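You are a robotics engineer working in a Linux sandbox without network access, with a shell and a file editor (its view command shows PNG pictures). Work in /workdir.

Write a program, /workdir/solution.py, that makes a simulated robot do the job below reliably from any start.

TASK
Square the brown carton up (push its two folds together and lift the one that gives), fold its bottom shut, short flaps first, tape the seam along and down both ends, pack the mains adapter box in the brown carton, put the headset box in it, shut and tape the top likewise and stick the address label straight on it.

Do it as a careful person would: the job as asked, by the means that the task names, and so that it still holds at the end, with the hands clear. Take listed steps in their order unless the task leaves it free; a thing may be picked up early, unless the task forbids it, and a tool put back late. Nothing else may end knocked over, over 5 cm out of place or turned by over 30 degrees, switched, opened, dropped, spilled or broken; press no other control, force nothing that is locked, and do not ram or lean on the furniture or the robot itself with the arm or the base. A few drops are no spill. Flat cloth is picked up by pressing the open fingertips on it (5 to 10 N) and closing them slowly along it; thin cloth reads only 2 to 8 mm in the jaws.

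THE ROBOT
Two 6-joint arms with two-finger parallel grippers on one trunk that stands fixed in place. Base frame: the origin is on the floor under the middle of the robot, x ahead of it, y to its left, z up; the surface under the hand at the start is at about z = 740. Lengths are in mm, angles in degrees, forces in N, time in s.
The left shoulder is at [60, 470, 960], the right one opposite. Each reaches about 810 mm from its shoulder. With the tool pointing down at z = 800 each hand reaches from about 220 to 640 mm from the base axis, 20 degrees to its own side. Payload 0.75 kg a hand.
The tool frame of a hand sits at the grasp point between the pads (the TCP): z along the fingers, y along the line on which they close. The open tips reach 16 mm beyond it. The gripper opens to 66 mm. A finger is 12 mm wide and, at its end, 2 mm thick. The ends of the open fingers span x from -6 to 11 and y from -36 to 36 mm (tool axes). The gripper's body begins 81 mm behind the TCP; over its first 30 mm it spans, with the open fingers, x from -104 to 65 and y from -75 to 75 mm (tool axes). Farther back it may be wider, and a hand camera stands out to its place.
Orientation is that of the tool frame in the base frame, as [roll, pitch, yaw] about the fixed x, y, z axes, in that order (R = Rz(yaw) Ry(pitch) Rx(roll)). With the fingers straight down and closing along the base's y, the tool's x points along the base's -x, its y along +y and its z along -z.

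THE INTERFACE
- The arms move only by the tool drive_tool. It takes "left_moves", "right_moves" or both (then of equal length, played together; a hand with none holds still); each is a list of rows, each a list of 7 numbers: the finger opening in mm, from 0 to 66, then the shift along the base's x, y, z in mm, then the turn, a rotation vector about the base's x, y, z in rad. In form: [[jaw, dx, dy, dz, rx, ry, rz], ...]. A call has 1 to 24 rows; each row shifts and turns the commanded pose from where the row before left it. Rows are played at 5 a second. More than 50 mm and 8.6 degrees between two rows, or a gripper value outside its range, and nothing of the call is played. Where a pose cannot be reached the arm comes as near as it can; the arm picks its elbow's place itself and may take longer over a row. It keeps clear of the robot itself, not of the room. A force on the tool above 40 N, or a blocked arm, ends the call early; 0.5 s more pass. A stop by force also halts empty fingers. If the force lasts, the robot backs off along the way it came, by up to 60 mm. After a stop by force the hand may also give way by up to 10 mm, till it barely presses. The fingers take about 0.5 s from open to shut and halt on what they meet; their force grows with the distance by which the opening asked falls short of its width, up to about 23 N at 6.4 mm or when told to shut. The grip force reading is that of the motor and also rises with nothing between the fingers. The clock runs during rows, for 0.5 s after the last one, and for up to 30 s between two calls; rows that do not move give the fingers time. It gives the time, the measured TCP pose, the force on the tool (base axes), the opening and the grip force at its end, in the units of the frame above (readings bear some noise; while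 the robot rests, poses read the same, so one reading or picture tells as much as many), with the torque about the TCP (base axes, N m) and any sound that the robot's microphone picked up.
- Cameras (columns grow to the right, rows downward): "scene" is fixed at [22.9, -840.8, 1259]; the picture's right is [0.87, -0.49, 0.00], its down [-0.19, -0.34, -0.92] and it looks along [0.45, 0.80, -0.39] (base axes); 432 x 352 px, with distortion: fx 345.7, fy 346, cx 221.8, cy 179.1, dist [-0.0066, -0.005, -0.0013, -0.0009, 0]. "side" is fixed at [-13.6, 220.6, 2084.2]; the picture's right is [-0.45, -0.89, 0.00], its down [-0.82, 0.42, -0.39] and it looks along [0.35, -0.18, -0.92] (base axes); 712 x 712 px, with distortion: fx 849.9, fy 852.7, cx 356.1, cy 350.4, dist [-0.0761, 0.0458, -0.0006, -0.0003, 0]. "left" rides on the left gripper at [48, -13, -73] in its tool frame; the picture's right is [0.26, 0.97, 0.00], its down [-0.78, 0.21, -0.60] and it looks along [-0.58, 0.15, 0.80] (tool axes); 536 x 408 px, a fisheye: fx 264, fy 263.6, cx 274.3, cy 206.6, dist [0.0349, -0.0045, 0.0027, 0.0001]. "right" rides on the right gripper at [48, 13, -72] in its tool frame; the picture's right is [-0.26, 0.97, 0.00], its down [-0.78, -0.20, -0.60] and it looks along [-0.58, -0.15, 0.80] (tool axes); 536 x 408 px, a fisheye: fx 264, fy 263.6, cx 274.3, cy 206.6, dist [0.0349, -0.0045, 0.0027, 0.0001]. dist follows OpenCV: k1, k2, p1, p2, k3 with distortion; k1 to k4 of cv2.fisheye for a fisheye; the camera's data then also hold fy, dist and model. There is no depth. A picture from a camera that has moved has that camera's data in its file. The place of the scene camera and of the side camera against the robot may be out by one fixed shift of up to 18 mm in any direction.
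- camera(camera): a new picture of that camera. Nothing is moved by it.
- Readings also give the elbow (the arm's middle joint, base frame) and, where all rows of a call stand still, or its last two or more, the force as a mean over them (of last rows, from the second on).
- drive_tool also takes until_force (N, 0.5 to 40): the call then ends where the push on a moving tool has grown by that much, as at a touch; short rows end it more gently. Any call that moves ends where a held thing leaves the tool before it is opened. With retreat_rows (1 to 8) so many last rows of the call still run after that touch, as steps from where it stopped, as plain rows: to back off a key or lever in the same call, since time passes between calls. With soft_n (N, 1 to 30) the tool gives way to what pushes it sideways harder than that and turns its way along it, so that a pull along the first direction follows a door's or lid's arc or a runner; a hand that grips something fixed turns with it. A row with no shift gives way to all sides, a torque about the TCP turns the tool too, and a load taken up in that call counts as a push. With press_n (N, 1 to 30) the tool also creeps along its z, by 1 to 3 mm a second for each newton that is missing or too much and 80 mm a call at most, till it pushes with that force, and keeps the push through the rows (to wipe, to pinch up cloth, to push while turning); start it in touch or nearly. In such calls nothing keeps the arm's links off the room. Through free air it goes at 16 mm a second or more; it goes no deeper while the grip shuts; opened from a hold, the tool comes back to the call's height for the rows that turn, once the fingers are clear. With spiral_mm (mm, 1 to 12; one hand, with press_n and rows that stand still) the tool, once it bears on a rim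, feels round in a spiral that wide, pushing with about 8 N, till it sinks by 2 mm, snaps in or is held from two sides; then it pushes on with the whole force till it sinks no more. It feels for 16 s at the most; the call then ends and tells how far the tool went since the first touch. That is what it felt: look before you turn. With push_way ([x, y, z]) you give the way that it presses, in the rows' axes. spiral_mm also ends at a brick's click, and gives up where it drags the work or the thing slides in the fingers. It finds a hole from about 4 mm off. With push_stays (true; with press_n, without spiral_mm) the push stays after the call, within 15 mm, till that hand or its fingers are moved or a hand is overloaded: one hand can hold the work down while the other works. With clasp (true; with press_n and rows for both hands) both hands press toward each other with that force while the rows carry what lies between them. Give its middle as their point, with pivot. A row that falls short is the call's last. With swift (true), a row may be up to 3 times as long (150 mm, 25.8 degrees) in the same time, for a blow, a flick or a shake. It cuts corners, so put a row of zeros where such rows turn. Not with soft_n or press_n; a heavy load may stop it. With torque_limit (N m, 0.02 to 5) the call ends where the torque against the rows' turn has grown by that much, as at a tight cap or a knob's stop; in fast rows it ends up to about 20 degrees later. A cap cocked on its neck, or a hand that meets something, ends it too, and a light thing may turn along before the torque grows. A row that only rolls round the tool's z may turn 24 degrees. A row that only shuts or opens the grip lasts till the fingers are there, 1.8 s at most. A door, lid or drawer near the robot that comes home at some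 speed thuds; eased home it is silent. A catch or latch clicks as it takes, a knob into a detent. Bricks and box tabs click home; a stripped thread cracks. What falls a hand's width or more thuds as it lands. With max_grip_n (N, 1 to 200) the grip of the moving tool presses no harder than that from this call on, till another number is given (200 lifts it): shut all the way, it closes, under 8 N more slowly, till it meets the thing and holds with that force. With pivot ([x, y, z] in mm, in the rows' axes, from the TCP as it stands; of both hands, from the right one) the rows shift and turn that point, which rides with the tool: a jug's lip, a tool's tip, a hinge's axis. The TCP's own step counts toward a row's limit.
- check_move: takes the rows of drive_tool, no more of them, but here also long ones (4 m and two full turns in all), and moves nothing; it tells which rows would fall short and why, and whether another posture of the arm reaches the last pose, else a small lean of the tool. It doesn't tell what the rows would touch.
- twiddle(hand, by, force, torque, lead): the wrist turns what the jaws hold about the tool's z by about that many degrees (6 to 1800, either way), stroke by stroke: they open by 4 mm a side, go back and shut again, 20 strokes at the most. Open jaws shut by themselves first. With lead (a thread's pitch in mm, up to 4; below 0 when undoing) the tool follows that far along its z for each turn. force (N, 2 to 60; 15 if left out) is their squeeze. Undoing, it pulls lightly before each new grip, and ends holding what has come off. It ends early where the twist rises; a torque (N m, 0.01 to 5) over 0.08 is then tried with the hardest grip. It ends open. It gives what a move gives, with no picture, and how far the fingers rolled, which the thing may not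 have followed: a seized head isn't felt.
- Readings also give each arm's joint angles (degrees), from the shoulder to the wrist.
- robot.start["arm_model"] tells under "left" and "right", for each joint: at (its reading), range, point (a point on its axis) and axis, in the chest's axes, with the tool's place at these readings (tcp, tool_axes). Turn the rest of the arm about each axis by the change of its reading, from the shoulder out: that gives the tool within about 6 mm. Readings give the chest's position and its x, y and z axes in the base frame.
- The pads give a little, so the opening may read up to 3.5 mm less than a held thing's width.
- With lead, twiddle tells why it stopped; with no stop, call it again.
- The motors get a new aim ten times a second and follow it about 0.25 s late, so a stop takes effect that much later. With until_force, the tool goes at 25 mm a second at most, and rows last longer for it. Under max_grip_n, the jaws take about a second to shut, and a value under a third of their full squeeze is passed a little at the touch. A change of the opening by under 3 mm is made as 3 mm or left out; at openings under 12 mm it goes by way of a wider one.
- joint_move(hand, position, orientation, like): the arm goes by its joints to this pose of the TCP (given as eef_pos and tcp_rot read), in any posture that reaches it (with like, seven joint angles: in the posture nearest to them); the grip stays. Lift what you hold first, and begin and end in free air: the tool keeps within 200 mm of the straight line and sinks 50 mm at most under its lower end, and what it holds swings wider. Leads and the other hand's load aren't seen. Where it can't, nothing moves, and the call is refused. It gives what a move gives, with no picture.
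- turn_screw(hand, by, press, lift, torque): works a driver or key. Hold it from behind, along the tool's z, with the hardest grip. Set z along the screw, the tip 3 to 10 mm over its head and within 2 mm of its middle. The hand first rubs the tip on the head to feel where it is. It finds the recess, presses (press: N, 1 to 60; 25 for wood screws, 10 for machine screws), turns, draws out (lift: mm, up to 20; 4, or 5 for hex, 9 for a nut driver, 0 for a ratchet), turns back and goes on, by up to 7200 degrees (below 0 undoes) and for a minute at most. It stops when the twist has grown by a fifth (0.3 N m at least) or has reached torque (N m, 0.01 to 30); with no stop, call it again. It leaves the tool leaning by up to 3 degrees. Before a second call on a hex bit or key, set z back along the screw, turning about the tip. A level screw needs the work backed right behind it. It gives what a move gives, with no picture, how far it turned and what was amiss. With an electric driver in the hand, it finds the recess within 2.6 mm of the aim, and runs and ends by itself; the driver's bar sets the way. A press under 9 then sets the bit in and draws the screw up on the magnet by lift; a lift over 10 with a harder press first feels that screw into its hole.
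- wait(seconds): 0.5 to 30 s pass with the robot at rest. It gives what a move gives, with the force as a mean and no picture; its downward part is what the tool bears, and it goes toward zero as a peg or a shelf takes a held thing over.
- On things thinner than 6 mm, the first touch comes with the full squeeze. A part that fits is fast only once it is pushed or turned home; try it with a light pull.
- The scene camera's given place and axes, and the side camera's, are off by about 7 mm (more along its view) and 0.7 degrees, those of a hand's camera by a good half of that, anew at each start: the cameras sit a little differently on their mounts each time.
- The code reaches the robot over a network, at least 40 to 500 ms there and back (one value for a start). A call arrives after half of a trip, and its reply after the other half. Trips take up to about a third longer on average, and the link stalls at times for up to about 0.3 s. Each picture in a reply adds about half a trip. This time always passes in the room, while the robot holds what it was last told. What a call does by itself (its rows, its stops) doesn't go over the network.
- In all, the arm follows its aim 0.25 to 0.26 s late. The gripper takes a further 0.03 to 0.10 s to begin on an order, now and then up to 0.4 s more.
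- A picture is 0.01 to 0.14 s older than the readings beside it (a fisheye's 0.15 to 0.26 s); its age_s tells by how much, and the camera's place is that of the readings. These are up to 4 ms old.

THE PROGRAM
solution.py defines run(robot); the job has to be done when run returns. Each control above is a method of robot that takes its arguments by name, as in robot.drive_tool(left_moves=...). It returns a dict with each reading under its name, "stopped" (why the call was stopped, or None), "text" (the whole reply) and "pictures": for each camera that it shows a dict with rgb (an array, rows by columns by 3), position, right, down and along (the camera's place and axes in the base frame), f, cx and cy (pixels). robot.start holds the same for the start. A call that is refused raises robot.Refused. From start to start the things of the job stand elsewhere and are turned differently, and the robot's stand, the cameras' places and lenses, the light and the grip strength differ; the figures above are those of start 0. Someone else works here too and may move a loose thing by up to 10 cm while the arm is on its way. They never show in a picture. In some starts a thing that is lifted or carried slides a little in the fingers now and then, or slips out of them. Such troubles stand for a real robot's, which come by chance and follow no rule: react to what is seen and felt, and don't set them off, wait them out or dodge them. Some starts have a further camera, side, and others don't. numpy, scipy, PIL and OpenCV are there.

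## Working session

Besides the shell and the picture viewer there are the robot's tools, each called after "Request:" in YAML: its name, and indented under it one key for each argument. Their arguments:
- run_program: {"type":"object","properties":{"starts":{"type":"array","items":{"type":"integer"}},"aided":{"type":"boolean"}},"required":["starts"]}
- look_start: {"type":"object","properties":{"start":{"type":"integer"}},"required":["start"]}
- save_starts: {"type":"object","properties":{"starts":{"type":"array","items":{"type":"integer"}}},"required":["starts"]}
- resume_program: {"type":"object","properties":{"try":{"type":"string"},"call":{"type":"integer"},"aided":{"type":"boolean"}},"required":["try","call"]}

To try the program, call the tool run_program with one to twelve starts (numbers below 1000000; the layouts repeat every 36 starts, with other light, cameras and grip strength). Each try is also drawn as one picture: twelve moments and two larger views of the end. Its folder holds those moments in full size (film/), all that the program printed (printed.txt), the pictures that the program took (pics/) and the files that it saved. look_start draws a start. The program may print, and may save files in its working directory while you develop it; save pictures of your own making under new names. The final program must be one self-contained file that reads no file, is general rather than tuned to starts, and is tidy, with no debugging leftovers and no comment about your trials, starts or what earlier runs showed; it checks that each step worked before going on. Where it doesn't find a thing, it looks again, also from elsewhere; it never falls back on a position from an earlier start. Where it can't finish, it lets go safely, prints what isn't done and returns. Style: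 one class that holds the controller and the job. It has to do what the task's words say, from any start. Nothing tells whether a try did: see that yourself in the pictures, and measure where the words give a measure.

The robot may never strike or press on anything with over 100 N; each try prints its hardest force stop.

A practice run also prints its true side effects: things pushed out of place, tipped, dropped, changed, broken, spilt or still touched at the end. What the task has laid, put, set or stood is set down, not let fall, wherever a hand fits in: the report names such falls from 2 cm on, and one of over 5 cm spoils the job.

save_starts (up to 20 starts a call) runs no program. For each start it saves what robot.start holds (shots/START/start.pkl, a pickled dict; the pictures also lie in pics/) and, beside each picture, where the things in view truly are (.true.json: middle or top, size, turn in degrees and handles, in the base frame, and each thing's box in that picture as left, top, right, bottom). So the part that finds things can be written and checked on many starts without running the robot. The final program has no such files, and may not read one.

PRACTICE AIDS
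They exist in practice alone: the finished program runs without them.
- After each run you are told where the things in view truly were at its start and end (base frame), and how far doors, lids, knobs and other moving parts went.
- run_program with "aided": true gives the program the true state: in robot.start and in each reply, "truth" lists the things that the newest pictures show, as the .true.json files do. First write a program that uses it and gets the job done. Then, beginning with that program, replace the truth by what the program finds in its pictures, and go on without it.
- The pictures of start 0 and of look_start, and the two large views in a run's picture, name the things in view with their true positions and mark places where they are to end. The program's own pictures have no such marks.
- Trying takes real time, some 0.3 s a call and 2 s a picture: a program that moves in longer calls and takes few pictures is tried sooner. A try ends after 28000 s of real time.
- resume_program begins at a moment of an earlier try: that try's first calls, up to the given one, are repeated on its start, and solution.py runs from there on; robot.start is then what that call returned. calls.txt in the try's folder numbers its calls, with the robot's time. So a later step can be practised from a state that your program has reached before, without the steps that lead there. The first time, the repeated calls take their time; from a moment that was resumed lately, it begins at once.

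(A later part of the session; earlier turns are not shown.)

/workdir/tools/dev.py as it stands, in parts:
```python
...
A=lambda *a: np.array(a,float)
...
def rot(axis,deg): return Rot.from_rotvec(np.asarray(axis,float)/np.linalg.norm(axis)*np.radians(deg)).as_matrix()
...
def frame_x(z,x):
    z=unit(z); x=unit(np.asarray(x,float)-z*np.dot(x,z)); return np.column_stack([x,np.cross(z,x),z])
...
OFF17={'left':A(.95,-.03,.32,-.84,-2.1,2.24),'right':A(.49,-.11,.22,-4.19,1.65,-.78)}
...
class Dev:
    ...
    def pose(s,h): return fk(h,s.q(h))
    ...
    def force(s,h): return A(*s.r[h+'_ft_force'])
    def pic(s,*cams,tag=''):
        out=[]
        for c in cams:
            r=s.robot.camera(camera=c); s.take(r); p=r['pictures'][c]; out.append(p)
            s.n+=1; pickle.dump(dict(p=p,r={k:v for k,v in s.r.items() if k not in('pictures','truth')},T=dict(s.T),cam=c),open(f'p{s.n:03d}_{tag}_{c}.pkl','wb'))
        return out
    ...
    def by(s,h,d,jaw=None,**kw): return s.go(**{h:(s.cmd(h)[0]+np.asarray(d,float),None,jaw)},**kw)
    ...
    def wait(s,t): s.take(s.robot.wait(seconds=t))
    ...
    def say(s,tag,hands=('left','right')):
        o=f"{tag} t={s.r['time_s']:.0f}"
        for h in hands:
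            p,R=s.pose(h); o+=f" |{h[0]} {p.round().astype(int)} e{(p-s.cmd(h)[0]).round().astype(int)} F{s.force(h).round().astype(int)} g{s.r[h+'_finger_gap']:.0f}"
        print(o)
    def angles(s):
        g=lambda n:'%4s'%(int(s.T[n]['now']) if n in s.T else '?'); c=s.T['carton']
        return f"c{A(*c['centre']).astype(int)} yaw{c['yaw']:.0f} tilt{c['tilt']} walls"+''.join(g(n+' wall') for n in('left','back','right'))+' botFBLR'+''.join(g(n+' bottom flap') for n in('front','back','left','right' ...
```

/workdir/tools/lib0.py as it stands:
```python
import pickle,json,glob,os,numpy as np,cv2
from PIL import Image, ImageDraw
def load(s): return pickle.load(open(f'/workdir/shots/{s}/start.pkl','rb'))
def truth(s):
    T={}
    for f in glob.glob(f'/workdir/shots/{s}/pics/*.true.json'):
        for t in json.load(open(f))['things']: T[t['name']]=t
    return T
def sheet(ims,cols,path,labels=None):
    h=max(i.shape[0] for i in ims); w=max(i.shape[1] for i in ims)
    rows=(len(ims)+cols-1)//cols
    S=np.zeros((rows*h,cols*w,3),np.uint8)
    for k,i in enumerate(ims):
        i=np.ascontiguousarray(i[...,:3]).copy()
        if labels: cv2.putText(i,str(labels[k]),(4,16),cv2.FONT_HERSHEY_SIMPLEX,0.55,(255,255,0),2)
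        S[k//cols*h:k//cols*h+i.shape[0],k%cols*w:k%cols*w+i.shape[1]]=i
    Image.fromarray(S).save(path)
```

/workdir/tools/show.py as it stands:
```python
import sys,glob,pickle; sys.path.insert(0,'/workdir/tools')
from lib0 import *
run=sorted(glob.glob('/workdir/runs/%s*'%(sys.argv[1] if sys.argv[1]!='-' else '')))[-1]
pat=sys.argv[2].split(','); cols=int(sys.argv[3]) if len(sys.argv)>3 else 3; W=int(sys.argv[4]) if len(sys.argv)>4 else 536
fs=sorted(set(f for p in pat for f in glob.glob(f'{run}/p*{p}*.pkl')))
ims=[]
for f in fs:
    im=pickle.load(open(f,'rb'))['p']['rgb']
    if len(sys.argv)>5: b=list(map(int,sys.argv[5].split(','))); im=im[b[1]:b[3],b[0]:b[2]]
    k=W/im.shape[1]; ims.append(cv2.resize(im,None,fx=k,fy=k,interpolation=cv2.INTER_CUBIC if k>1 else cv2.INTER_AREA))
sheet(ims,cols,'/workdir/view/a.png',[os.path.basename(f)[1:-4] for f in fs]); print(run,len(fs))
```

Request:
run_program:
  starts: [17]
  aided: true

```text
start 17: the program ran to its end; ended at 47 s after 15 calls; force stops 0; side effects: none; picture: runs/009_start17/film.png
truly, at the start (base frame, mm): brown carton middle [366.0, 0.0, 742.0], turned -90.0 degrees; mains adapter box middle [370.0, 208.0, 758.0], turned -178.0 degrees; brown carton inside top [321.0, 0.0, 818.0], turned -90.0 degrees; headset box middle [370.0, 327.0, 756.0], turned 116.0 degrees; address label middle [481.0, 255.0, 815.0], turned -90.0 degrees; brown carton front bottom flap middle [277.0, 0.0, 742.0], turned to 0.0 degrees (shut 90.0, open 0.0); brown carton left bottom flap middle [281.0, 35.0, 748.0], turned to 0.0 degrees (shut 90.0, open 0.0); brown carton left wall middle [366.0, 35.0, 748.0], turned to 2.0 degrees (shut 90.0, open 0.0); brown carton back bottom flap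 middle [277.0, -150.0, 751.0], turned to 0.0 degrees (shut 90.0, open 0.0); brown carton back wall middle [366.0, -150.0, 751.0], turned to 178.0 degrees (shut 90.0, open 0.0); brown carton left top flap middle [451.0, 35.0, 748.0], turned to 0.0 degrees (shut 90.0, open 0.0); brown carton front top flap middle [455.0, 0.0, 742.0], turned to 0.0 degrees (shut 90.0, open 0.0); brown carton back top flap middle [455.0, -150.0, 751.0], turned to 0.0 degrees (shut 90.0, open 0.0); label feeder middle [507.0, 255.0, 777.0], turned -90.0 degrees; blue tape gun middle [400.0, -411.0, 769.0], turned 10.0 degrees
truly, at the end (base frame, mm): brown carton middle [364.0, 49.0, 742.0], turned -89.0 degrees; mains adapter box middle [370.0, 208.0, 758.0], turned -178.0 degrees; brown carton inside top [320.0, 48.0, 818.0], turned -89.0 degrees; headset box middle [370.0, 327.0, 756.0], turned 116.0 degrees; address label middle [481.0, 255.0, 815.0], turned -90.0 degrees; brown carton left wall middle [363.0, 84.0, 749.0], turned to 2.4 degrees (shut 90.0, open 0.0); brown carton left bottom flap middle [279.0, 83.0, 749.0], turned to 0.0 degrees (shut 90.0, open 0.0); brown carton left top flap middle [448.0, 86.0, 749.0], turned to 0.0 degrees (shut 90.0, open 0.0); brown carton front bottom flap middle [275.0, 47.0, 742.0], turned to 0.1 degrees (shut 90.0, open 0.0); brown carton front top flap middle [453.0, 51.0, 742.0], turned to 0.1 degrees (shut 90.0, open 0.0); brown carton right wall middle [368.0, -136.0, 745.0], turned to 2.4 degrees (shut 90.0, open 0.0); brown carton back wall middle [367.0, -101.0, 752.0], turned to 177.6 degrees (shut 90.0, open 0.0); brown carton right top flap middle [453.0, -134.0, 745.0], turned to -0.0 degrees (shut 90.0, open 0.0); brown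 carton right bottom flap middle [283.0, -137.0, 745.0], turned to -0.0 degrees (shut 90.0, open 0.0); label feeder middle [507.0, 255.0, 777.0], turned -90.0 degrees; blue tape gun middle [400.0, -411.0, 769.0], turned 10.0 degrees
truly, parts that move: brown carton front bottom flap turns from 90 (shut) to 0 (open) degrees: 0 at the start, 0 to 0.1 on the way, 0.1 at the end; brown carton left bottom flap turns from 90 (shut) to 0 (open) degrees: 0 at the start, 0 to 0 on the way, 0 at the end; brown carton left wall turns from 90 (shut) to 0 (open) degrees: 2 at the start, 2 to 80.8 on the way, 2.4 at the end; brown carton back bottom flap turns from 90 (shut) to 0 (open) degrees: 0 at the start, 0 to 0 on the way, 0 at the end; brown carton back wall turns from 90 (shut) to 0 (open) degrees: 178 at the start, 99.2 to 178 on the way, 177.6 at the end; brown carton left top flap turns from 90 (shut) to 0 (open) degrees: 0 at the start, 0 to 0 on the way, 0 at the end; brown carton front top flap turns from 90 (shut) to 0 (open) degrees: 0 at the start, 0 to 0.1 on the way, 0.1 at the end; brown carton back top flap turns from 90 (shut) to 0 (open) degrees: 0 at the start, 0 to 0 on the way, 0 at the end
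(60, 0) t=13 |l [371 129 760] e[ 5 18  0] F[-3 11  7] g66 |r [ 373 -193  886] e[  7 -10   4] F[ 1 -6  0] g66
c[370   9 742] yaw-90 tilt0 walls  63 117   ? botF
(90, 65) t=16 |l [369 119 818] e[ 3  7 -7] F[ 4  3 -4] g66 |r [ 374 -155  901] e[  8 -13   6] F[-4 -8  3] g66
c[367   3 742] yaw-89 tilt0 walls  80  99   ? botF
(30, 0) t=21 |l [363 113 766] e[-3  1  6] F[-6  6  9] g66 |r [ 366 -233  838] e[ 0  1 10] F[0 0 2] g66
c[361  35 742] yaw-89 tilt0 walls   2 178   ? botF
(120, 90) t=28 |l [362 113 843] e[-4  1 -6] F[ 4 -2 -5] g66 |r [364 -78 903] e[-2 -4  3] F[-6 -4  2] g66
c[362  33 742] yaw-89 tilt0 walls   2 177   ? botF
(70, 0) t=32 |l [362 113 767] e[-4  2  7] F[-7  5  9] g66 |r [ 366 -158  893] e[0 1 1] F[ 6  4 -4] g66
c[363  31 742] yaw-89 tilt0 walls   2 178   ? botF
c[364  49 742] yaw-89 tilt0 walls   2 177   ? botFBLR   0   0   0   0 top   0   0   0   0
c[364  49 742] yaw-89 tilt0 walls   2 177   ? botFBLR   0   0   0   0 top   0   0   0   0
```

```bash
cd /workdir; python3 tools/show.py - scene 4 400 100,60,432,300
```

```text
/workdir/runs/009_start17 4
```

View /workdir/view/a.png

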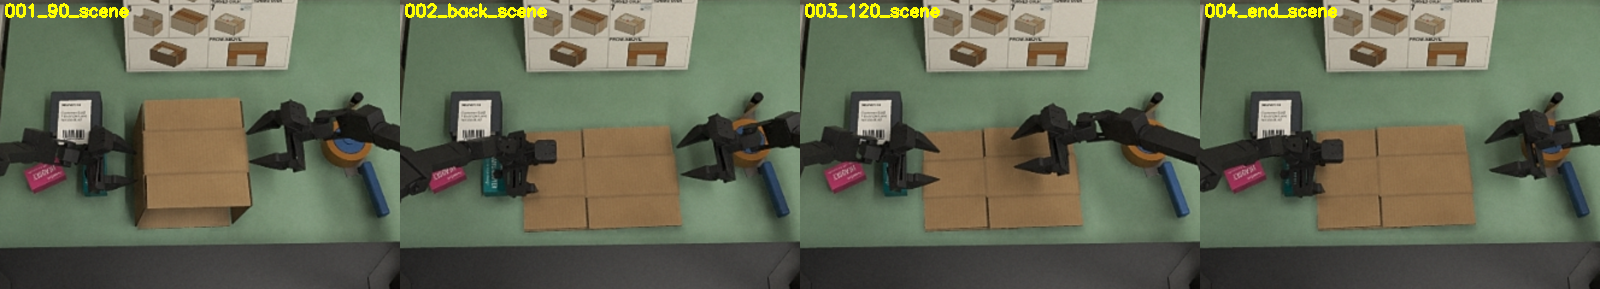

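```bash
cd /workdir
cat > solution.py <<'E'
import sys; sys.path.insert(0,'/workdir/tools')
from dev import *
def tip(p,R,jaw=None): return (p-R[:,2]*16,R,jaw)
def run(robot):
    d=Dev(robot,OFF17)
    t=np.radians(25); RL=frame_x(A(0,-np.sin(t),-np.cos(t)),Y)
    def rh(p,tilt,gap=32):
        R=frame_x(rot(X,tilt)@-Z,-X); out=R[:,1]*np.sign(-R[1,1]); return (p-out*gap/2-R[:,2]*16,R,gap)
    d.go(left=tip(A(366,125,800),RL,66),right=rh(A(366,-275,800),25))
    d.go(left=tip(A(366,125,745),RL,66),right=rh(A(366,-275,735),25),step=8); d.say('down')
    d.go(left=tip(A(366,105,745),RL,66),right=rh(A(366,-245,736),25),step=4); d.say('sq')
    def fold(a,r=150,push=12):
        b=np.radians(a); k=min(a/25,1)
        return rh(A(366,-105-r*np.cos(b)+push,743+r*np.sin(b)-8-14*k),25+20*k)
    def go(L,**k):
        d.go(right=[fold(a,**k) for a in L],step=8); d.say(L[-1]); print(d.angles()[:50])
    go([10,20,30]); go([40,50]); go([60,68]); d.pic('scene',tag='68')
    go([68],r=136,push=6)
    d.by('left',[0,90,120],step=15); print(d.angles()[:50])
    go([80,90],r=140,push=4); d.pic('scene',tag='90')
    go([100,110,120],r=144,push=4); d.pic('scene',tag='120')
    go([110,100,90,80,70,60,50,40],r=156,push=0)
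    d.by('right',[0,-70,40],step=8); print(d.angles()); d.wait(5); d.pic('scene',tag='end');print(d.angles()); 
E
```

```text
(no output)
```

Request:
run_program:
  starts: [17]
  aided: true

```text
start 17: the program ran to its end; ended at 46 s after 18 calls; force stops 0; side effects: none; picture: runs/010_start17/film.png
truly, at the start (base frame, mm): brown carton middle [366.0, 0.0, 742.0], turned -90.0 degrees; mains adapter box middle [370.0, 208.0, 758.0], turned -178.0 degrees; brown carton inside top [321.0, 0.0, 818.0], turned -90.0 degrees; headset box middle [370.0, 327.0, 756.0], turned 116.0 degrees; address label middle [481.0, 255.0, 815.0], turned -90.0 degrees; brown carton front bottom flap middle [277.0, 0.0, 742.0], turned to 0.0 degrees (shut 90.0, open 0.0); brown carton left bottom flap middle [281.0, 35.0, 748.0], turned to 0.0 degrees (shut 90.0, open 0.0); brown carton left wall middle [366.0, 35.0, 748.0], turned to 2.0 degrees (shut 90.0, open 0.0); brown carton back bottom flap middle [277.0, -150.0, 751.0], turned to 0.0 degrees (shut 90.0, open 0.0); brown carton back wall middle [366.0, -150.0, 751.0], turned to 178.0 degrees (shut 90.0, open 0.0); brown carton left top flap middle [451.0, 35.0, 748.0], turned to 0.0 degrees (shut 90.0, open 0.0); brown carton front top flap middle [455.0, 0.0, 742.0], turned to 0.0 degrees (shut 90.0, open 0.0); brown carton back top flap middle [455.0, -150.0, 751.0], turned to 0.0 degrees (shut 90.0, open 0.0); label feeder middle [507.0, 255.0, 777.0], turned -90.0 degrees; blue tape gun middle [400.0, -411.0, 769.0], turned 10.0 degrees
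truly, at the end (base frame, mm): brown carton middle [395.0, 109.0, 742.0], turned -96.0 degrees; mains adapter box middle [376.0, 255.0, 758.0], turned 175.0 degrees; brown carton inside top [350.0, 114.0, 819.0], turned -96.0 degrees; headset box middle [371.0, 333.0, 756.0], turned 116.0 degrees; address label middle [486.0, 275.0, 815.0], turned -95.0 degrees; brown carton left bottom flap middle [314.0, 153.0, 748.0], turned to 0.1 degrees (shut 90.0, open 0.0); brown carton left wall middle [398.0, 144.0, 748.0], turned to 2.0 degrees (shut 90.0, open 0.0); brown carton front bottom flap middle [306.0, 118.0, 742.0], turned to -0.0 degrees (shut 90.0, open 0.0); blue tape gun middle [400.0, -411.0, 769.0], turned 10.0 degrees; brown carton left top flap middle [483.0, 136.0, 749.0], turned to -0.7 degrees (shut 90.0, open 0.0); label feeder middle [512.0, 273.0, 777.0], turned -95.0 degrees; brown carton front top flap middle [483.0, 101.0, 742.0], turned to 1.0 degrees (shut 90.0, open 0.0); brown carton right wall middle [377.0, -75.0, 744.0], turned to 2.0 degrees (shut 90.0, open 0.0); brown carton right top flap middle [461.0, -83.0, 744.0], turned to 0.1 degrees (shut 90.0, open 0.0); brown carton right bottom flap middle [292.0, -67.0, 744.0], turned to 0.0 degrees (shut 90.0, open 0.0); brown carton back wall middle [380.0, -40.0, 751.0], turned to 178.0 degrees (shut 90.0, open 0.0)
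truly, parts that move: brown carton front bottom flap turns from 90 (shut) to 0 (open) degrees: 0 at the start, 0 to 0 on the way, -0 at the end; brown carton left bottom flap turns from 90 (shut) to 0 (open) degrees: 0 at the start, 0 to 0.1 on the way, 0.1 at the end; brown carton left wall turns from 90 (shut) to 0 (open) degrees: 2 at the start, 2 to 2 on the way, 2 at the end; brown carton back bottom flap turns from 90 (shut) to 0 (open) degrees: 0 at the start, 0 to 0.4 on the way, 0.4 at the end; brown carton back wall turns from 90 (shut) to 0 (open) degrees: 178 at the start, 178 to 178 on the way, 178 at the end; brown carton left top flap turns from 90 (shut) to 0 (open) degrees: 0 at the start, -0.7 to 1.3 on the way, -0.7 at the end; brown carton front top flap turns from 90 (shut) to 0 (open) degrees: 0 at the start, -1 to 1 on the way, 1 at the end; brown carton back top flap turns from 90 (shut) to 0 (open) degrees: 0 at the start, 0 to 0.3 on the way, 0.3 at the end
down t=7 |l [365 137 761] e[-1  5  2] F[-2  2  4] g66 |r [ 365 -265  767] e[-1  2 11] F[1 1 2] g32
sq t=9 |l [365 123 760] e[-1 12  0] F[-6 10  5] g66 |r [ 364 -249  764] e[ -2 -11   7] F[-5 -8  4] g33
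30 t=12 |l [367 122 760] e[ 1 10  1] F[-3  6  4] g66 |r [ 365 -227  820] e[-1 -4  1] F[ 4  0 -6] g32
c[369   6 764] yaw-91 tilt12 walls   2 178   ? bot
50 t=14 |l [367 121 761] e[1 9 1] F[-4  6  4] g66 |r [ 362 -194  856] e[-4 -5 -2] F[ 1 -1 -4] g32
c[368   9 779] yaw-91 tilt20 walls   2 178   ? bot
68 t=16 |l [366 120 761] e[0 8 1] F[-3  5  4] g66 |r [ 365 -157  879] e[-1 -8 -3] F[ 0 -5 -4] g32
c[369  13 791] yaw-90 tilt27 walls   2 178   ? bot
68 t=18 |l [366 121 760] e[0 9 1] F[-4  6  4] g66 |r [ 371 -157  879] e[ 5 -7 10] F[-1 -6  6] g32
c[370  14 791] yaw-89 tilt27 walls   2 178   ? bot
c[369  19 790] yaw-90 tilt26 walls   2 178   ? bot
90 t=24 |l [362 202 876] e[-4  0 -4] F[ 4 -4 -2] g66 |r [ 365 -106  888] e[-1 -5  4] F[-5 -4  1] g32
c[372  62 793] yaw-91 tilt28 walls   2 178   ? bot
120 t=27 |l [362 202 876] e[-4  0 -4] F[ 4 -4 -3] g66 |r [380 -48 873] e[ 14 -19   5] F[ -9 -18   6] g32
c[397 123 789] yaw-94 tilt25 walls   2 178   ? bot
40 t=36 |l [362 203 876] e[-4  1 -4] F[ 3 -2 -2] g66 |r [ 365 -224  855] e[-1  1 11] F[1 1 3] g32
c[395 109 742] yaw-96 tilt0 walls   2 178   ? botF
c[395 109 742] yaw-96 tilt0 walls   2 178   ? botFBLR   0   0   0   0 top   1   0   0   ?
c[395 109 742] yaw-96 tilt0 walls   2 178   ? botFBLR   0   0   0   0 top   1   0   0   ?
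```

```bash
cd /workdir; python3 tools/show.py - scene 4 400 100,60,432,300
```

```text
/workdir/runs/010_start17 4
```

View /workdir/view/a.png

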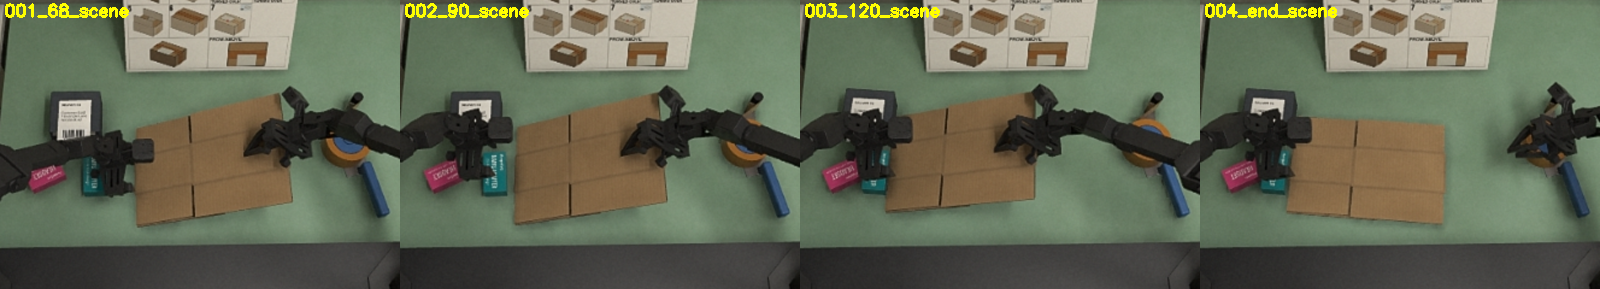

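```bash
cd /workdir; cat > solution.py <<'E'
import sys; sys.path.insert(0,'/workdir/tools')
from dev import *
def tip(p,R,jaw=None): return (p-R[:,2]*16,R,jaw)
def run(robot):
    d=Dev(robot,OFF17)
    t=np.radians(25); RL=frame_x(A(0,-np.sin(t),-np.cos(t)),Y)
    def rh(p,tilt,gap=40):
        R=frame_x(rot(X,tilt)@-Z,-X); out=R[:,1]*np.sign(-R[1,1]); return (p-out*gap/2-R[:,2]*16,R,gap)
    d.go(left=tip(A(366,125,800),RL,66),right=rh(A(366,-275,800),25))
    d.go(left=tip(A(366,125,745),RL,66),right=rh(A(366,-275,735),25),step=8)
    d.go(left=tip(A(366,105,745),RL,66),right=rh(A(366,-240,736),25),step=4); d.say('sq')
    def fold(a,r=150,push=15):
        b=np.radians(a); tilt=25+20*np.clip((a-45)/25,0,1); h=8+20*np.clip((a-45)/25,0,1)
        return rh(A(366,-105-r*np.cos(b)+push+h*min(np.tan(np.radians(tilt)),1/np.tan(b)),743+r*np.sin(b)-h),tilt)
    def go(L,**k):
        d.go(right=[fold(a,**k) for a in L],step=8); d.say(L[-1]); print(d.angles()[:50])
    go([10,20,30]); go([40,45]); go([55,65],push=8); d.pic('scene',tag='68')
    go([70],r=138,push=8)
    d.by('left',[0,90,120],step=15); print(d.angles()[:50])
    go([80,90],r=140,push=4); d.pic('scene',tag='90')
    go([100,110,120],r=144,push=4); d.pic('scene',tag='120')
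    go([110,100,90,80,70,60,50,40],r=156,push=0)
    d.by('right',[0,-70,40],step=8); print(d.angles()); d.wait(5); d.pic('scene',tag='end');print(d.angles()); 
E
```

```text
(no output)
```

Request:
run_program:
  starts: [17]
  aided: true

```text
start 17: the program ran to its end; ended at 44 s after 18 calls; force stops 0; side effects: none; picture: runs/011_start17/film.png
truly, at the start (base frame, mm): brown carton middle [366.0, 0.0, 742.0], turned -90.0 degrees; mains adapter box middle [370.0, 208.0, 758.0], turned -178.0 degrees; brown carton inside top [321.0, 0.0, 818.0], turned -90.0 degrees; headset box middle [370.0, 327.0, 756.0], turned 116.0 degrees; address label middle [481.0, 255.0, 815.0], turned -90.0 degrees; brown carton front bottom flap middle [277.0, 0.0, 742.0], turned to 0.0 degrees (shut 90.0, open 0.0); brown carton left bottom flap middle [281.0, 35.0, 748.0], turned to 0.0 degrees (shut 90.0, open 0.0); brown carton left wall middle [366.0, 35.0, 748.0], turned to 2.0 degrees (shut 90.0, open 0.0); brown carton back bottom flap middle [277.0, -150.0, 751.0], turned to 0.0 degrees (shut 90.0, open 0.0); brown carton back wall middle [366.0, -150.0, 751.0], turned to 178.0 degrees (shut 90.0, open 0.0); brown carton left top flap middle [451.0, 35.0, 748.0], turned to 0.0 degrees (shut 90.0, open 0.0); brown carton front top flap middle [455.0, 0.0, 742.0], turned to 0.0 degrees (shut 90.0, open 0.0); brown carton back top flap middle [455.0, -150.0, 751.0], turned to 0.0 degrees (shut 90.0, open 0.0); label feeder middle [507.0, 255.0, 777.0], turned -90.0 degrees; blue tape gun middle [400.0, -411.0, 769.0], turned 10.0 degrees
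truly, at the end (base frame, mm): brown carton middle [383.0, 89.0, 742.0], turned -94.0 degrees; mains adapter box middle [373.0, 236.0, 758.0], turned 176.0 degrees; brown carton inside top [338.0, 92.0, 819.0], turned -94.0 degrees; headset box middle [370.0, 327.0, 756.0], turned 116.0 degrees; address label middle [482.0, 260.0, 815.0], turned -92.0 degrees; brown carton left wall middle [385.0, 124.0, 748.0], turned to 2.0 degrees (shut 90.0, open 0.0); brown carton left bottom flap middle [300.0, 130.0, 748.0], turned to 0.1 degrees (shut 90.0, open 0.0); brown carton front bottom flap middle [294.0, 95.0, 742.0], turned to 0.1 degrees (shut 90.0, open 0.0); label feeder middle [508.0, 259.0, 777.0], turned -92.0 degrees; brown carton left top flap middle [470.0, 118.0, 748.0], turned to 0.5 degrees (shut 90.0, open 0.0); blue tape gun middle [400.0, -411.0, 769.0], turned 10.0 degrees; brown carton front top flap middle [471.0, 83.0, 742.0], turned to -0.2 degrees (shut 90.0, open 0.0); brown carton right wall middle [370.0, -96.0, 744.0], turned to 2.0 degrees (shut 90.0, open 0.0); brown carton right top flap middle [455.0, -101.0, 745.0], turned to -0.0 degrees (shut 90.0, open 0.0); brown carton right bottom flap middle [286.0, -90.0, 744.0], turned to -0.0 degrees (shut 90.0, open 0.0); brown carton back wall middle [373.0, -61.0, 751.0], turned to 178.0 degrees (shut 90.0, open 0.0)
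truly, parts that move: brown carton front bottom flap turns from 90 (shut) to 0 (open) degrees: 0 at the start, 0 to 0.1 on the way, 0.1 at the end; brown carton left bottom flap turns from 90 (shut) to 0 (open) degrees: 0 at the start, 0 to 0.1 on the way, 0.1 at the end; brown carton left wall turns from 90 (shut) to 0 (open) degrees: 2 at the start, 2 to 2 on the way, 2 at the end; brown carton back bottom flap turns from 90 (shut) to 0 (open) degrees: 0 at the start, 0 to 0.4 on the way, 0.4 at the end; brown carton back wall turns from 90 (shut) to 0 (open) degrees: 178 at the start, 178 to 178 on the way, 178 at the end; brown carton left top flap turns from 90 (shut) to 0 (open) degrees: 0 at the start, 0 to 0.5 on the way, 0.5 at the end; brown carton front top flap turns from 90 (shut) to 0 (open) degrees: 0 at the start, -0.2 to 0.3 on the way, -0.2 at the end; brown carton back top flap turns from 90 (shut) to 0 (open) degrees: 0 at the start, 0 to 0.4 on the way, 0.4 at the end
sq t=9 |l [365 125 760] e[-1 13  0] F[-8 13  7] g66 |r [ 364 -243  765] e[ -2 -15   6] F[-10 -14  12] g41
30 t=12 |l [368 126 759] e[ 2 14  0] F[-5 13  8] g66 |r [ 369 -227  827] e[  3 -22  -6] F[  0 -12  -3] g41
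c[371  10 764] yaw-90 tilt12 walls   2 178   ? bot
45 t=15 |l [371 129 759] e[ 5 18  0] F[-6 15 10] g66 |r [ 379 -215  858] e[ 13 -34  -6] F[ -1 -20   0] g42
c[376  16 773] yaw-89 tilt16 walls   2 178   ? bot
65 t=17 |l [365 120 760] e[-1  8  1] F[-3  7  4] g66 |r [ 373 -150  890] e[ 7 -6 10] F[ 1 -6  6] g41
c[370  15 794] yaw-89 tilt29 walls   2 178   ? bot
70 t=19 |l [371 126 759] e[ 5 14  0] F[-4 12  8] g66 |r [ 383 -149  881] e[ 17 -18  11] F[  0 -16  11] g41
c[376  19 791] yaw-89 tilt27 walls   2 178   ? bot
c[371  47 787] yaw-91 tilt24 walls   2 178   ? bot
90 t=24 |l [363 201 876] e[-3 -1 -3] F[ 5 -4 -2] g66 |r [ 364 -102  884] e[-2 -4  3] F[-6 -6  0] g41
c[371  75 789] yaw-92 tilt26 walls   2 178   ? bot
120 t=27 |l [363 201 876] e[-3 -1 -3] F[ 3 -4 -3] g66 |r [387 -68 869] e[ 21 -26   4] F[ -8 -22   9] g41
c[387 103 788] yaw-91 tilt24 walls   2 178   ? bot
40 t=35 |l [363 202 876] e[-3  0 -3] F[ 2 -2 -2] g66 |r [ 364 -207  863] e[-2  2  5] F[4 2 0] g41
c[383  89 742] yaw-94 tilt0 walls   2 178   ? botF
c[383  89 742] yaw-94 tilt0 walls   2 178   ? botFBLR   0   0   0   ? top   0   0   0   ?
c[383  89 742] yaw-94 tilt0 walls   2 178   ? botFBLR   0   0   0   ? top   0   0   0   ?
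```

```bash
cd /workdir; python3 tools/show.py - scene 4 400 100,60,432,300
```

```text
/workdir/runs/011_start17 4
```

View /workdir/view/a.png

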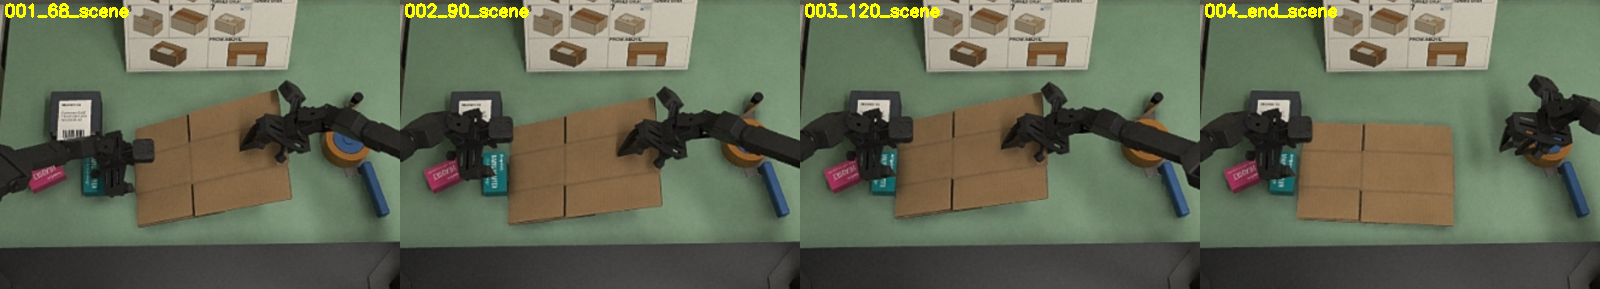

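```bash
cd /workdir; python3 - <<'E'
s=open('solution.py').read()
s=s.replace("go([10,20,30]); go([40,45]); go([55,65],push=8)","""go([10,20,30])
    for push in (25,33,41,49,57,65):
        go([30],push=push)
        if d.T['left wall']['now']>20: break
    else: return
    go([55],push=10); go([65],push=8)""")
open('solution.py','w').write(s)
E
```

```text
(no output)
```

Request:
run_program:
  starts: [17]
  aided: true

```text
start 17: the program ran to its end; ended at 20 s after 10 calls; force stops 0; side effects: mo carton right is still touched; mo carton left is still touched; picture: runs/012_start17/film.png
truly, at the start (base frame, mm): brown carton middle [366.0, 0.0, 742.0], turned -90.0 degrees; mains adapter box middle [370.0, 208.0, 758.0], turned -178.0 degrees; brown carton inside top [321.0, 0.0, 818.0], turned -90.0 degrees; headset box middle [370.0, 327.0, 756.0], turned 116.0 degrees; address label middle [481.0, 255.0, 815.0], turned -90.0 degrees; brown carton front bottom flap middle [277.0, 0.0, 742.0], turned to 0.0 degrees (shut 90.0, open 0.0); brown carton left bottom flap middle [281.0, 35.0, 748.0], turned to 0.0 degrees (shut 90.0, open 0.0); brown carton left wall middle [366.0, 35.0, 748.0], turned to 2.0 degrees (shut 90.0, open 0.0); brown carton back bottom flap middle [277.0, -150.0, 751.0], turned to 0.0 degrees (shut 90.0, open 0.0); brown carton back wall middle [366.0, -150.0, 751.0], turned to 178.0 degrees (shut 90.0, open 0.0); brown carton left top flap middle [451.0, 35.0, 748.0], turned to 0.0 degrees (shut 90.0, open 0.0); brown carton front top flap middle [455.0, 0.0, 742.0], turned to 0.0 degrees (shut 90.0, open 0.0); brown carton back top flap middle [455.0, -150.0, 751.0], turned to 0.0 degrees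 (shut 90.0, open 0.0); label feeder middle [507.0, 255.0, 777.0], turned -90.0 degrees; blue tape gun middle [400.0, -411.0, 769.0], turned 10.0 degrees
truly, at the end (base frame, mm): brown carton middle [387.0, 24.0, 765.0], turned -87.0 degrees; mains adapter box middle [370.0, 208.0, 758.0], turned -178.0 degrees; brown carton inside top [342.0, 38.0, 840.0], turned -87.0 degrees; headset box middle [370.0, 327.0, 756.0], turned 116.0 degrees; address label middle [481.0, 255.0, 815.0], turned -90.0 degrees; brown carton right wall middle [395.0, -156.0, 806.0], turned to 2.0 degrees (shut 90.0, open 0.0); brown carton left wall middle [385.0, 60.0, 764.0], turned to 2.0 degrees (shut 90.0, open 0.0); brown carton back wall middle [394.0, -120.0, 805.0], turned to 178.0 degrees (shut 90.0, open 0.0); brown carton right top flap middle [480.0, -152.0, 806.0], turned to -0.0 degrees (shut 90.0, open 0.0); brown carton right bottom flap middle [310.0, -160.0, 806.0], turned to -0.0 degrees (shut 90.0, open 0.0); brown carton left bottom flap middle [300.0, 56.0, 764.0], turned to 0.0 degrees (shut 90.0, open 0.0); brown carton left top flap middle [470.0, 64.0, 764.0], turned to 0.0 degrees (shut 90.0, open 0.0); brown carton back top flap middle [482.0, -116.0, 805.0], turned to 0.0 degrees (shut 90.0, open 0.0); brown carton back bottom flap middle [305.0, -124.0, 805.0], turned to 0.0 degrees (shut 90.0, open 0.0); brown carton front bottom flap middle [298.0, 20.0, 765.0], turned to 0.0 degrees (shut 90.0, open 0.0); brown carton front top flap middle [476.0, 28.0, 765.0], turned to 0.0 degrees (shut 90.0, open 0.0)
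truly, parts that move: brown carton front bottom flap turns from 90 (shut) to 0 (open) degrees: 0 at the start, 0 to 0 on the way, 0 at the end; brown carton left bottom flap turns from 90 (shut) to 0 (open) degrees: 0 at the start, 0 to 0 on the way, 0 at the end; brown carton left wall turns from 90 (shut) to 0 (open) degrees: 2 at the start, 2 to 2.1 on the way, 2 at the end; brown carton back bottom flap turns from 90 (shut) to 0 (open) degrees: 0 at the start, 0 to 0 on the way, 0 at the end; brown carton back wall turns from 90 (shut) to 0 (open) degrees: 178 at the start, 178 to 178 on the way, 178 at the end; brown carton left top flap turns from 90 (shut) to 0 (open) degrees: 0 at the start, 0 to 0 on the way, 0 at the end; brown carton front top flap turns from 90 (shut) to 0 (open) degrees: 0 at the start, 0 to 0 on the way, 0 at the end; brown carton back top flap turns from 90 (shut) to 0 (open) degrees: 0 at the start, 0 to 0 on the way, 0 at the end
sq t=10 |l [365 125 760] e[-1 13  0] F[-8 14  8] g66 |r [ 365 -243  765] e[ -1 -14   6] F[-10 -14  12] g41
30 t=13 |l [368 127 759] e[ 2 15  0] F[-6 14  9] g66 |r [ 371 -232  827] e[  5 -27  -6] F[  0 -16  -3] g42
c[371  11 761] yaw-90 tilt10 walls   2 178   ? bot
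30 t=14 |l [371 128 760] e[ 5 16  0] F[-6 14 10] g66 |r [ 374 -224  831] e[  8 -29  -2] F[ -4 -18   2] g42
c[374  13 765] yaw-89 tilt12 walls   2 178   ? bot
30 t=15 |l [372 130 759] e[ 6 18 -1] F[-5 16  9] g66 |r [ 378 -221  833] e[ 12 -34   0] F[ -6 -24   6] g42
c[376  15 765] yaw-89 tilt12 walls   2 178   ? bot
30 t=16 |l [374 132 759] e[ 8 21 -1] F[-5 17 11] g66 |r [ 382 -219  833] e[ 16 -41   0] F[ -7 -27   6] g43
c[378  17 765] yaw-89 tilt12 walls   2 178   ? bot
30 t=18 |l [376 135 758] e[10 23 -1] F[-5 18 13] g66 |r [ 386 -216  831] e[ 20 -46  -2] F[ -6 -30   8] g43
c[381  19 765] yaw-88 tilt12 walls   2 178   ? bot
30 t=19 |l [377 137 758] e[11 25 -1] F[-4 20 15] g66 |r [ 391 -214  831] e[ 25 -52  -2] F[ -5 -34   7] g44
c[383  22 765] yaw-88 tilt12 walls   2 178   ? bot
  ! stopped in row 1 (right hand): the arm was blocked (hand on something outside); the commanded pose is now the measured one
30 t=20 |l [380 139 759] e[14 27 -1] F[2 0 2] g66 |r [ 397 -215  830] e[0 0 0] F[ 3 -2  0] g41
c[387  24 765] yaw-87 tilt12 walls   2 178   ? bot
```

```bash
cd /workdir
cat > solution.py <<'E'
import sys; sys.path.insert(0,'/workdir/tools')
from dev import *
def run(robot):
    d=Dev(robot,OFF17)
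    def hand(h,e,tilt,mode):
        # e: horizontal push direction. returns R, jaw, offset of lowest/leading point
        z=np.sin(np.radians(tilt))*e-np.cos(np.radians(tilt))*Z
        if mode in'oc': R=frame_x(z,-e); pts=[(11,0,16),(-1,0,16),(-6,0,3)]
        if mode=='f': R=frame_x(z,e); pts=[(11,0,16),(-1,0,16),(12,0,3)]
        if mode=='y': R=frame_x(z,-X); pts=[(5,2,16),(5,-2,16)]
        P=np.array(pts)@R.T; return R,(66 if mode=='o' else 0),e*(P@e).max()+Z*P[:,2].min()
    for lt,lm,rt,rm,rz in ((25,'o',25,'o',0),(25,'o',25,'c',0),(25,'o',25,'c',4),(25,'o',25,'y',0),(25,'o',25,'y',6),(25,'y',25,'o',0),(10,'o',10,'o',0),(32,'o',35,'o',0),(15,'y',15,'y',0)):
        c=d.T['carton']; e=rot(Z,c['yaw'])@X; c=A(*c['centre'][:2],740); L=c-112*e; Rr=c+262*e
        RL,jl,ol=hand('left',e,lt,lm); RR,jr,orr=hand('right',-e,rt,rm)
        pl=lambda s,z:(L+e*s+Z*z-ol,RL,jl); pr=lambda s,z:(Rr-e*s+Z*z-orr,RR,jr)
        d.go(left=pl(-12,60),right=pr(-12,60),step=40,turn=8); d.go(left=pl(-12,8),right=pr(-12,8),step=15)
        zl=pl(0,8)[0][2]-d.pose('left')[0][2]+1; zr=pr(0,8)[0][2]-d.pose('right')[0][2]+1+rz
        d.go(left=pl(-12,zl),right=pr(-12,zr)); d.go(left=pl(14,zl),right=pr(14,zr),step=5)
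        d.go(right=pr(20,45),step=8); F=[]
        for s in range(26,62,6):
            F.append((int(d.force('left')@-e),int(d.force('right')@e),d.T['carton']['tilt']))
            if d.T['left wall']['now']>8: break
            if d.go(left=pl(8+s/2,zl),right=pr(s,45),step=6): break
        print((lt,lm,rt,rm,rz),'wall',d.T['left wall']['now'],F)
        d.go(left=pl(0,zl),right=pr(0,20),step=8); d.go(left=pl(-12,10),right=pr(-25,15),step=8); d.go(left=pl(-12,60),right=pr(-25,60))
E
```

```text
(no output)
```

Request:
run_program:
  starts: [17]
  aided: true

```text
start 17: the program ran to its end; ended at 138 s after 79 calls; force stops 0; side effects: none; picture: runs/013_start17/film.png
truly, at the start (base frame, mm): brown carton middle [366.0, 0.0, 742.0], turned -90.0 degrees; mains adapter box middle [370.0, 208.0, 758.0], turned -178.0 degrees; brown carton inside top [321.0, 0.0, 818.0], turned -90.0 degrees; headset box middle [370.0, 327.0, 756.0], turned 116.0 degrees; address label middle [481.0, 255.0, 815.0], turned -90.0 degrees; brown carton front bottom flap middle [277.0, 0.0, 742.0], turned to 0.0 degrees (shut 90.0, open 0.0); brown carton left bottom flap middle [281.0, 35.0, 748.0], turned to 0.0 degrees (shut 90.0, open 0.0); brown carton left wall middle [366.0, 35.0, 748.0], turned to 2.0 degrees (shut 90.0, open 0.0); brown carton back bottom flap middle [277.0, -150.0, 751.0], turned to 0.0 degrees (shut 90.0, open 0.0); brown carton back wall middle [366.0, -150.0, 751.0], turned to 178.0 degrees (shut 90.0, open 0.0); brown carton left top flap middle [451.0, 35.0, 748.0], turned to 0.0 degrees (shut 90.0, open 0.0); brown carton front top flap middle [455.0, 0.0, 742.0], turned to 0.0 degrees (shut 90.0, open 0.0);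 brown carton back top flap middle [455.0, -150.0, 751.0], turned to 0.0 degrees (shut 90.0, open 0.0); label feeder middle [507.0, 255.0, 777.0], turned -90.0 degrees; blue tape gun middle [400.0, -411.0, 769.0], turned 10.0 degrees
truly, at the end (base frame, mm): brown carton middle [343.0, -1.0, 742.0], turned -87.0 degrees; mains adapter box middle [371.0, 215.0, 758.0], turned -177.0 degrees; brown carton inside top [298.0, -4.0, 818.0], turned -87.0 degrees; headset box middle [370.0, 327.0, 756.0], turned 116.0 degrees; address label middle [481.0, 255.0, 815.0], turned -90.0 degrees; brown carton left wall middle [341.0, 34.0, 749.0], turned to 2.3 degrees (shut 90.0, open 0.0); brown carton right wall middle [354.0, -186.0, 745.0], turned to 2.3 degrees (shut 90.0, open 0.0); blue tape gun middle [400.0, -414.0, 769.0], turned 9.0 degrees; brown carton left bottom flap middle [256.0, 29.0, 749.0], turned to -0.1 degrees (shut 90.0, open 0.0); brown carton left top flap middle [426.0, 39.0, 749.0], turned to -0.0 degrees (shut 90.0, open 0.0); brown carton back wall middle [352.0, -151.0, 752.0], turned to 177.7 degrees (shut 90.0, open 0.0); brown carton right bottom flap middle [269.0, -191.0, 745.0], turned to -0.0 degrees (shut 90.0, open 0.0); brown carton front bottom flap middle [254.0, -6.0, 742.0], turned to 0.4 degrees (shut 90.0, open 0.0); brown carton back top flap middle [441.0, -145.0, 752.0], turned to 0.0 degrees (shut 90.0, open 0.0); brown carton back bottom flap middle [263.0, -156.0, 752.0], turned to 0.0 degrees (shut 90.0, open 0.0); brown carton front top flap middle [432.0, 4.0, 742.0], turned to 0.3 degrees (shut 90.0, open 0.0)
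truly, parts that move: brown carton front bottom flap turns from 90 (shut) to 0 (open) degrees: 0 at the start, 0 to 0.7 on the way, 0.4 at the end; brown carton left bottom flap turns from 90 (shut) to 0 (open) degrees: 0 at the start, -0.1 to 0 on the way, -0.1 at the end; brown carton left wall turns from 90 (shut) to 0 (open) degrees: 2 at the start, 2 to 17.1 on the way, 2.3 at the end; brown carton back bottom flap turns from 90 (shut) to 0 (open) degrees: 0 at the start, 0 to 0 on the way, 0 at the end; brown carton back wall turns from 90 (shut) to 0 (open) degrees: 178 at the start, 162.8 to 178 on the way, 177.7 at the end; brown carton left top flap turns from 90 (shut) to 0 (open) degrees: 0 at the start, 0 to 0 on the way, -0 at the end; brown carton front top flap turns from 90 (shut) to 0 (open) degrees: 0 at the start, 0 to 0.6 on the way, 0.3 at the end; brown carton back top flap turns from 90 (shut) to 0 (open) degrees: 0 at the start, 0 to 0 on the way, 0 at the end
(25, 'o', 25, 'o', 0) wall 17.1 [(11, 11, 6), (18, 13, 1)]
(25, 'o', 25, 'c', 0) wall 11.0 [(12, 8, 3)]
(25, 'o', 25, 'c', 4) wall 10.6 [(13, 8, 3)]
(25, 'o', 25, 'y', 0) wall 11.3 [(16, 9, 2)]
(25, 'o', 25, 'y', 6) wall 8.9 [(19, 6, 3)]
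(25, 'y', 25, 'o', 0) wall 14.5 [(13, 8, 1)]
(10, 'o', 10, 'o', 0) wall 9.4 [(9, 8, 3)]
(32, 'o', 35, 'o', 0) wall 2.1 [(4, 1, 0), (5, 1, 0), (6, 3, 0), (7, 2, 0), (6, 3, 0), (5, 3, 0)]
(15, 'y', 15, 'y', 0) wall 12.8 [(10, 9, 1)]
```

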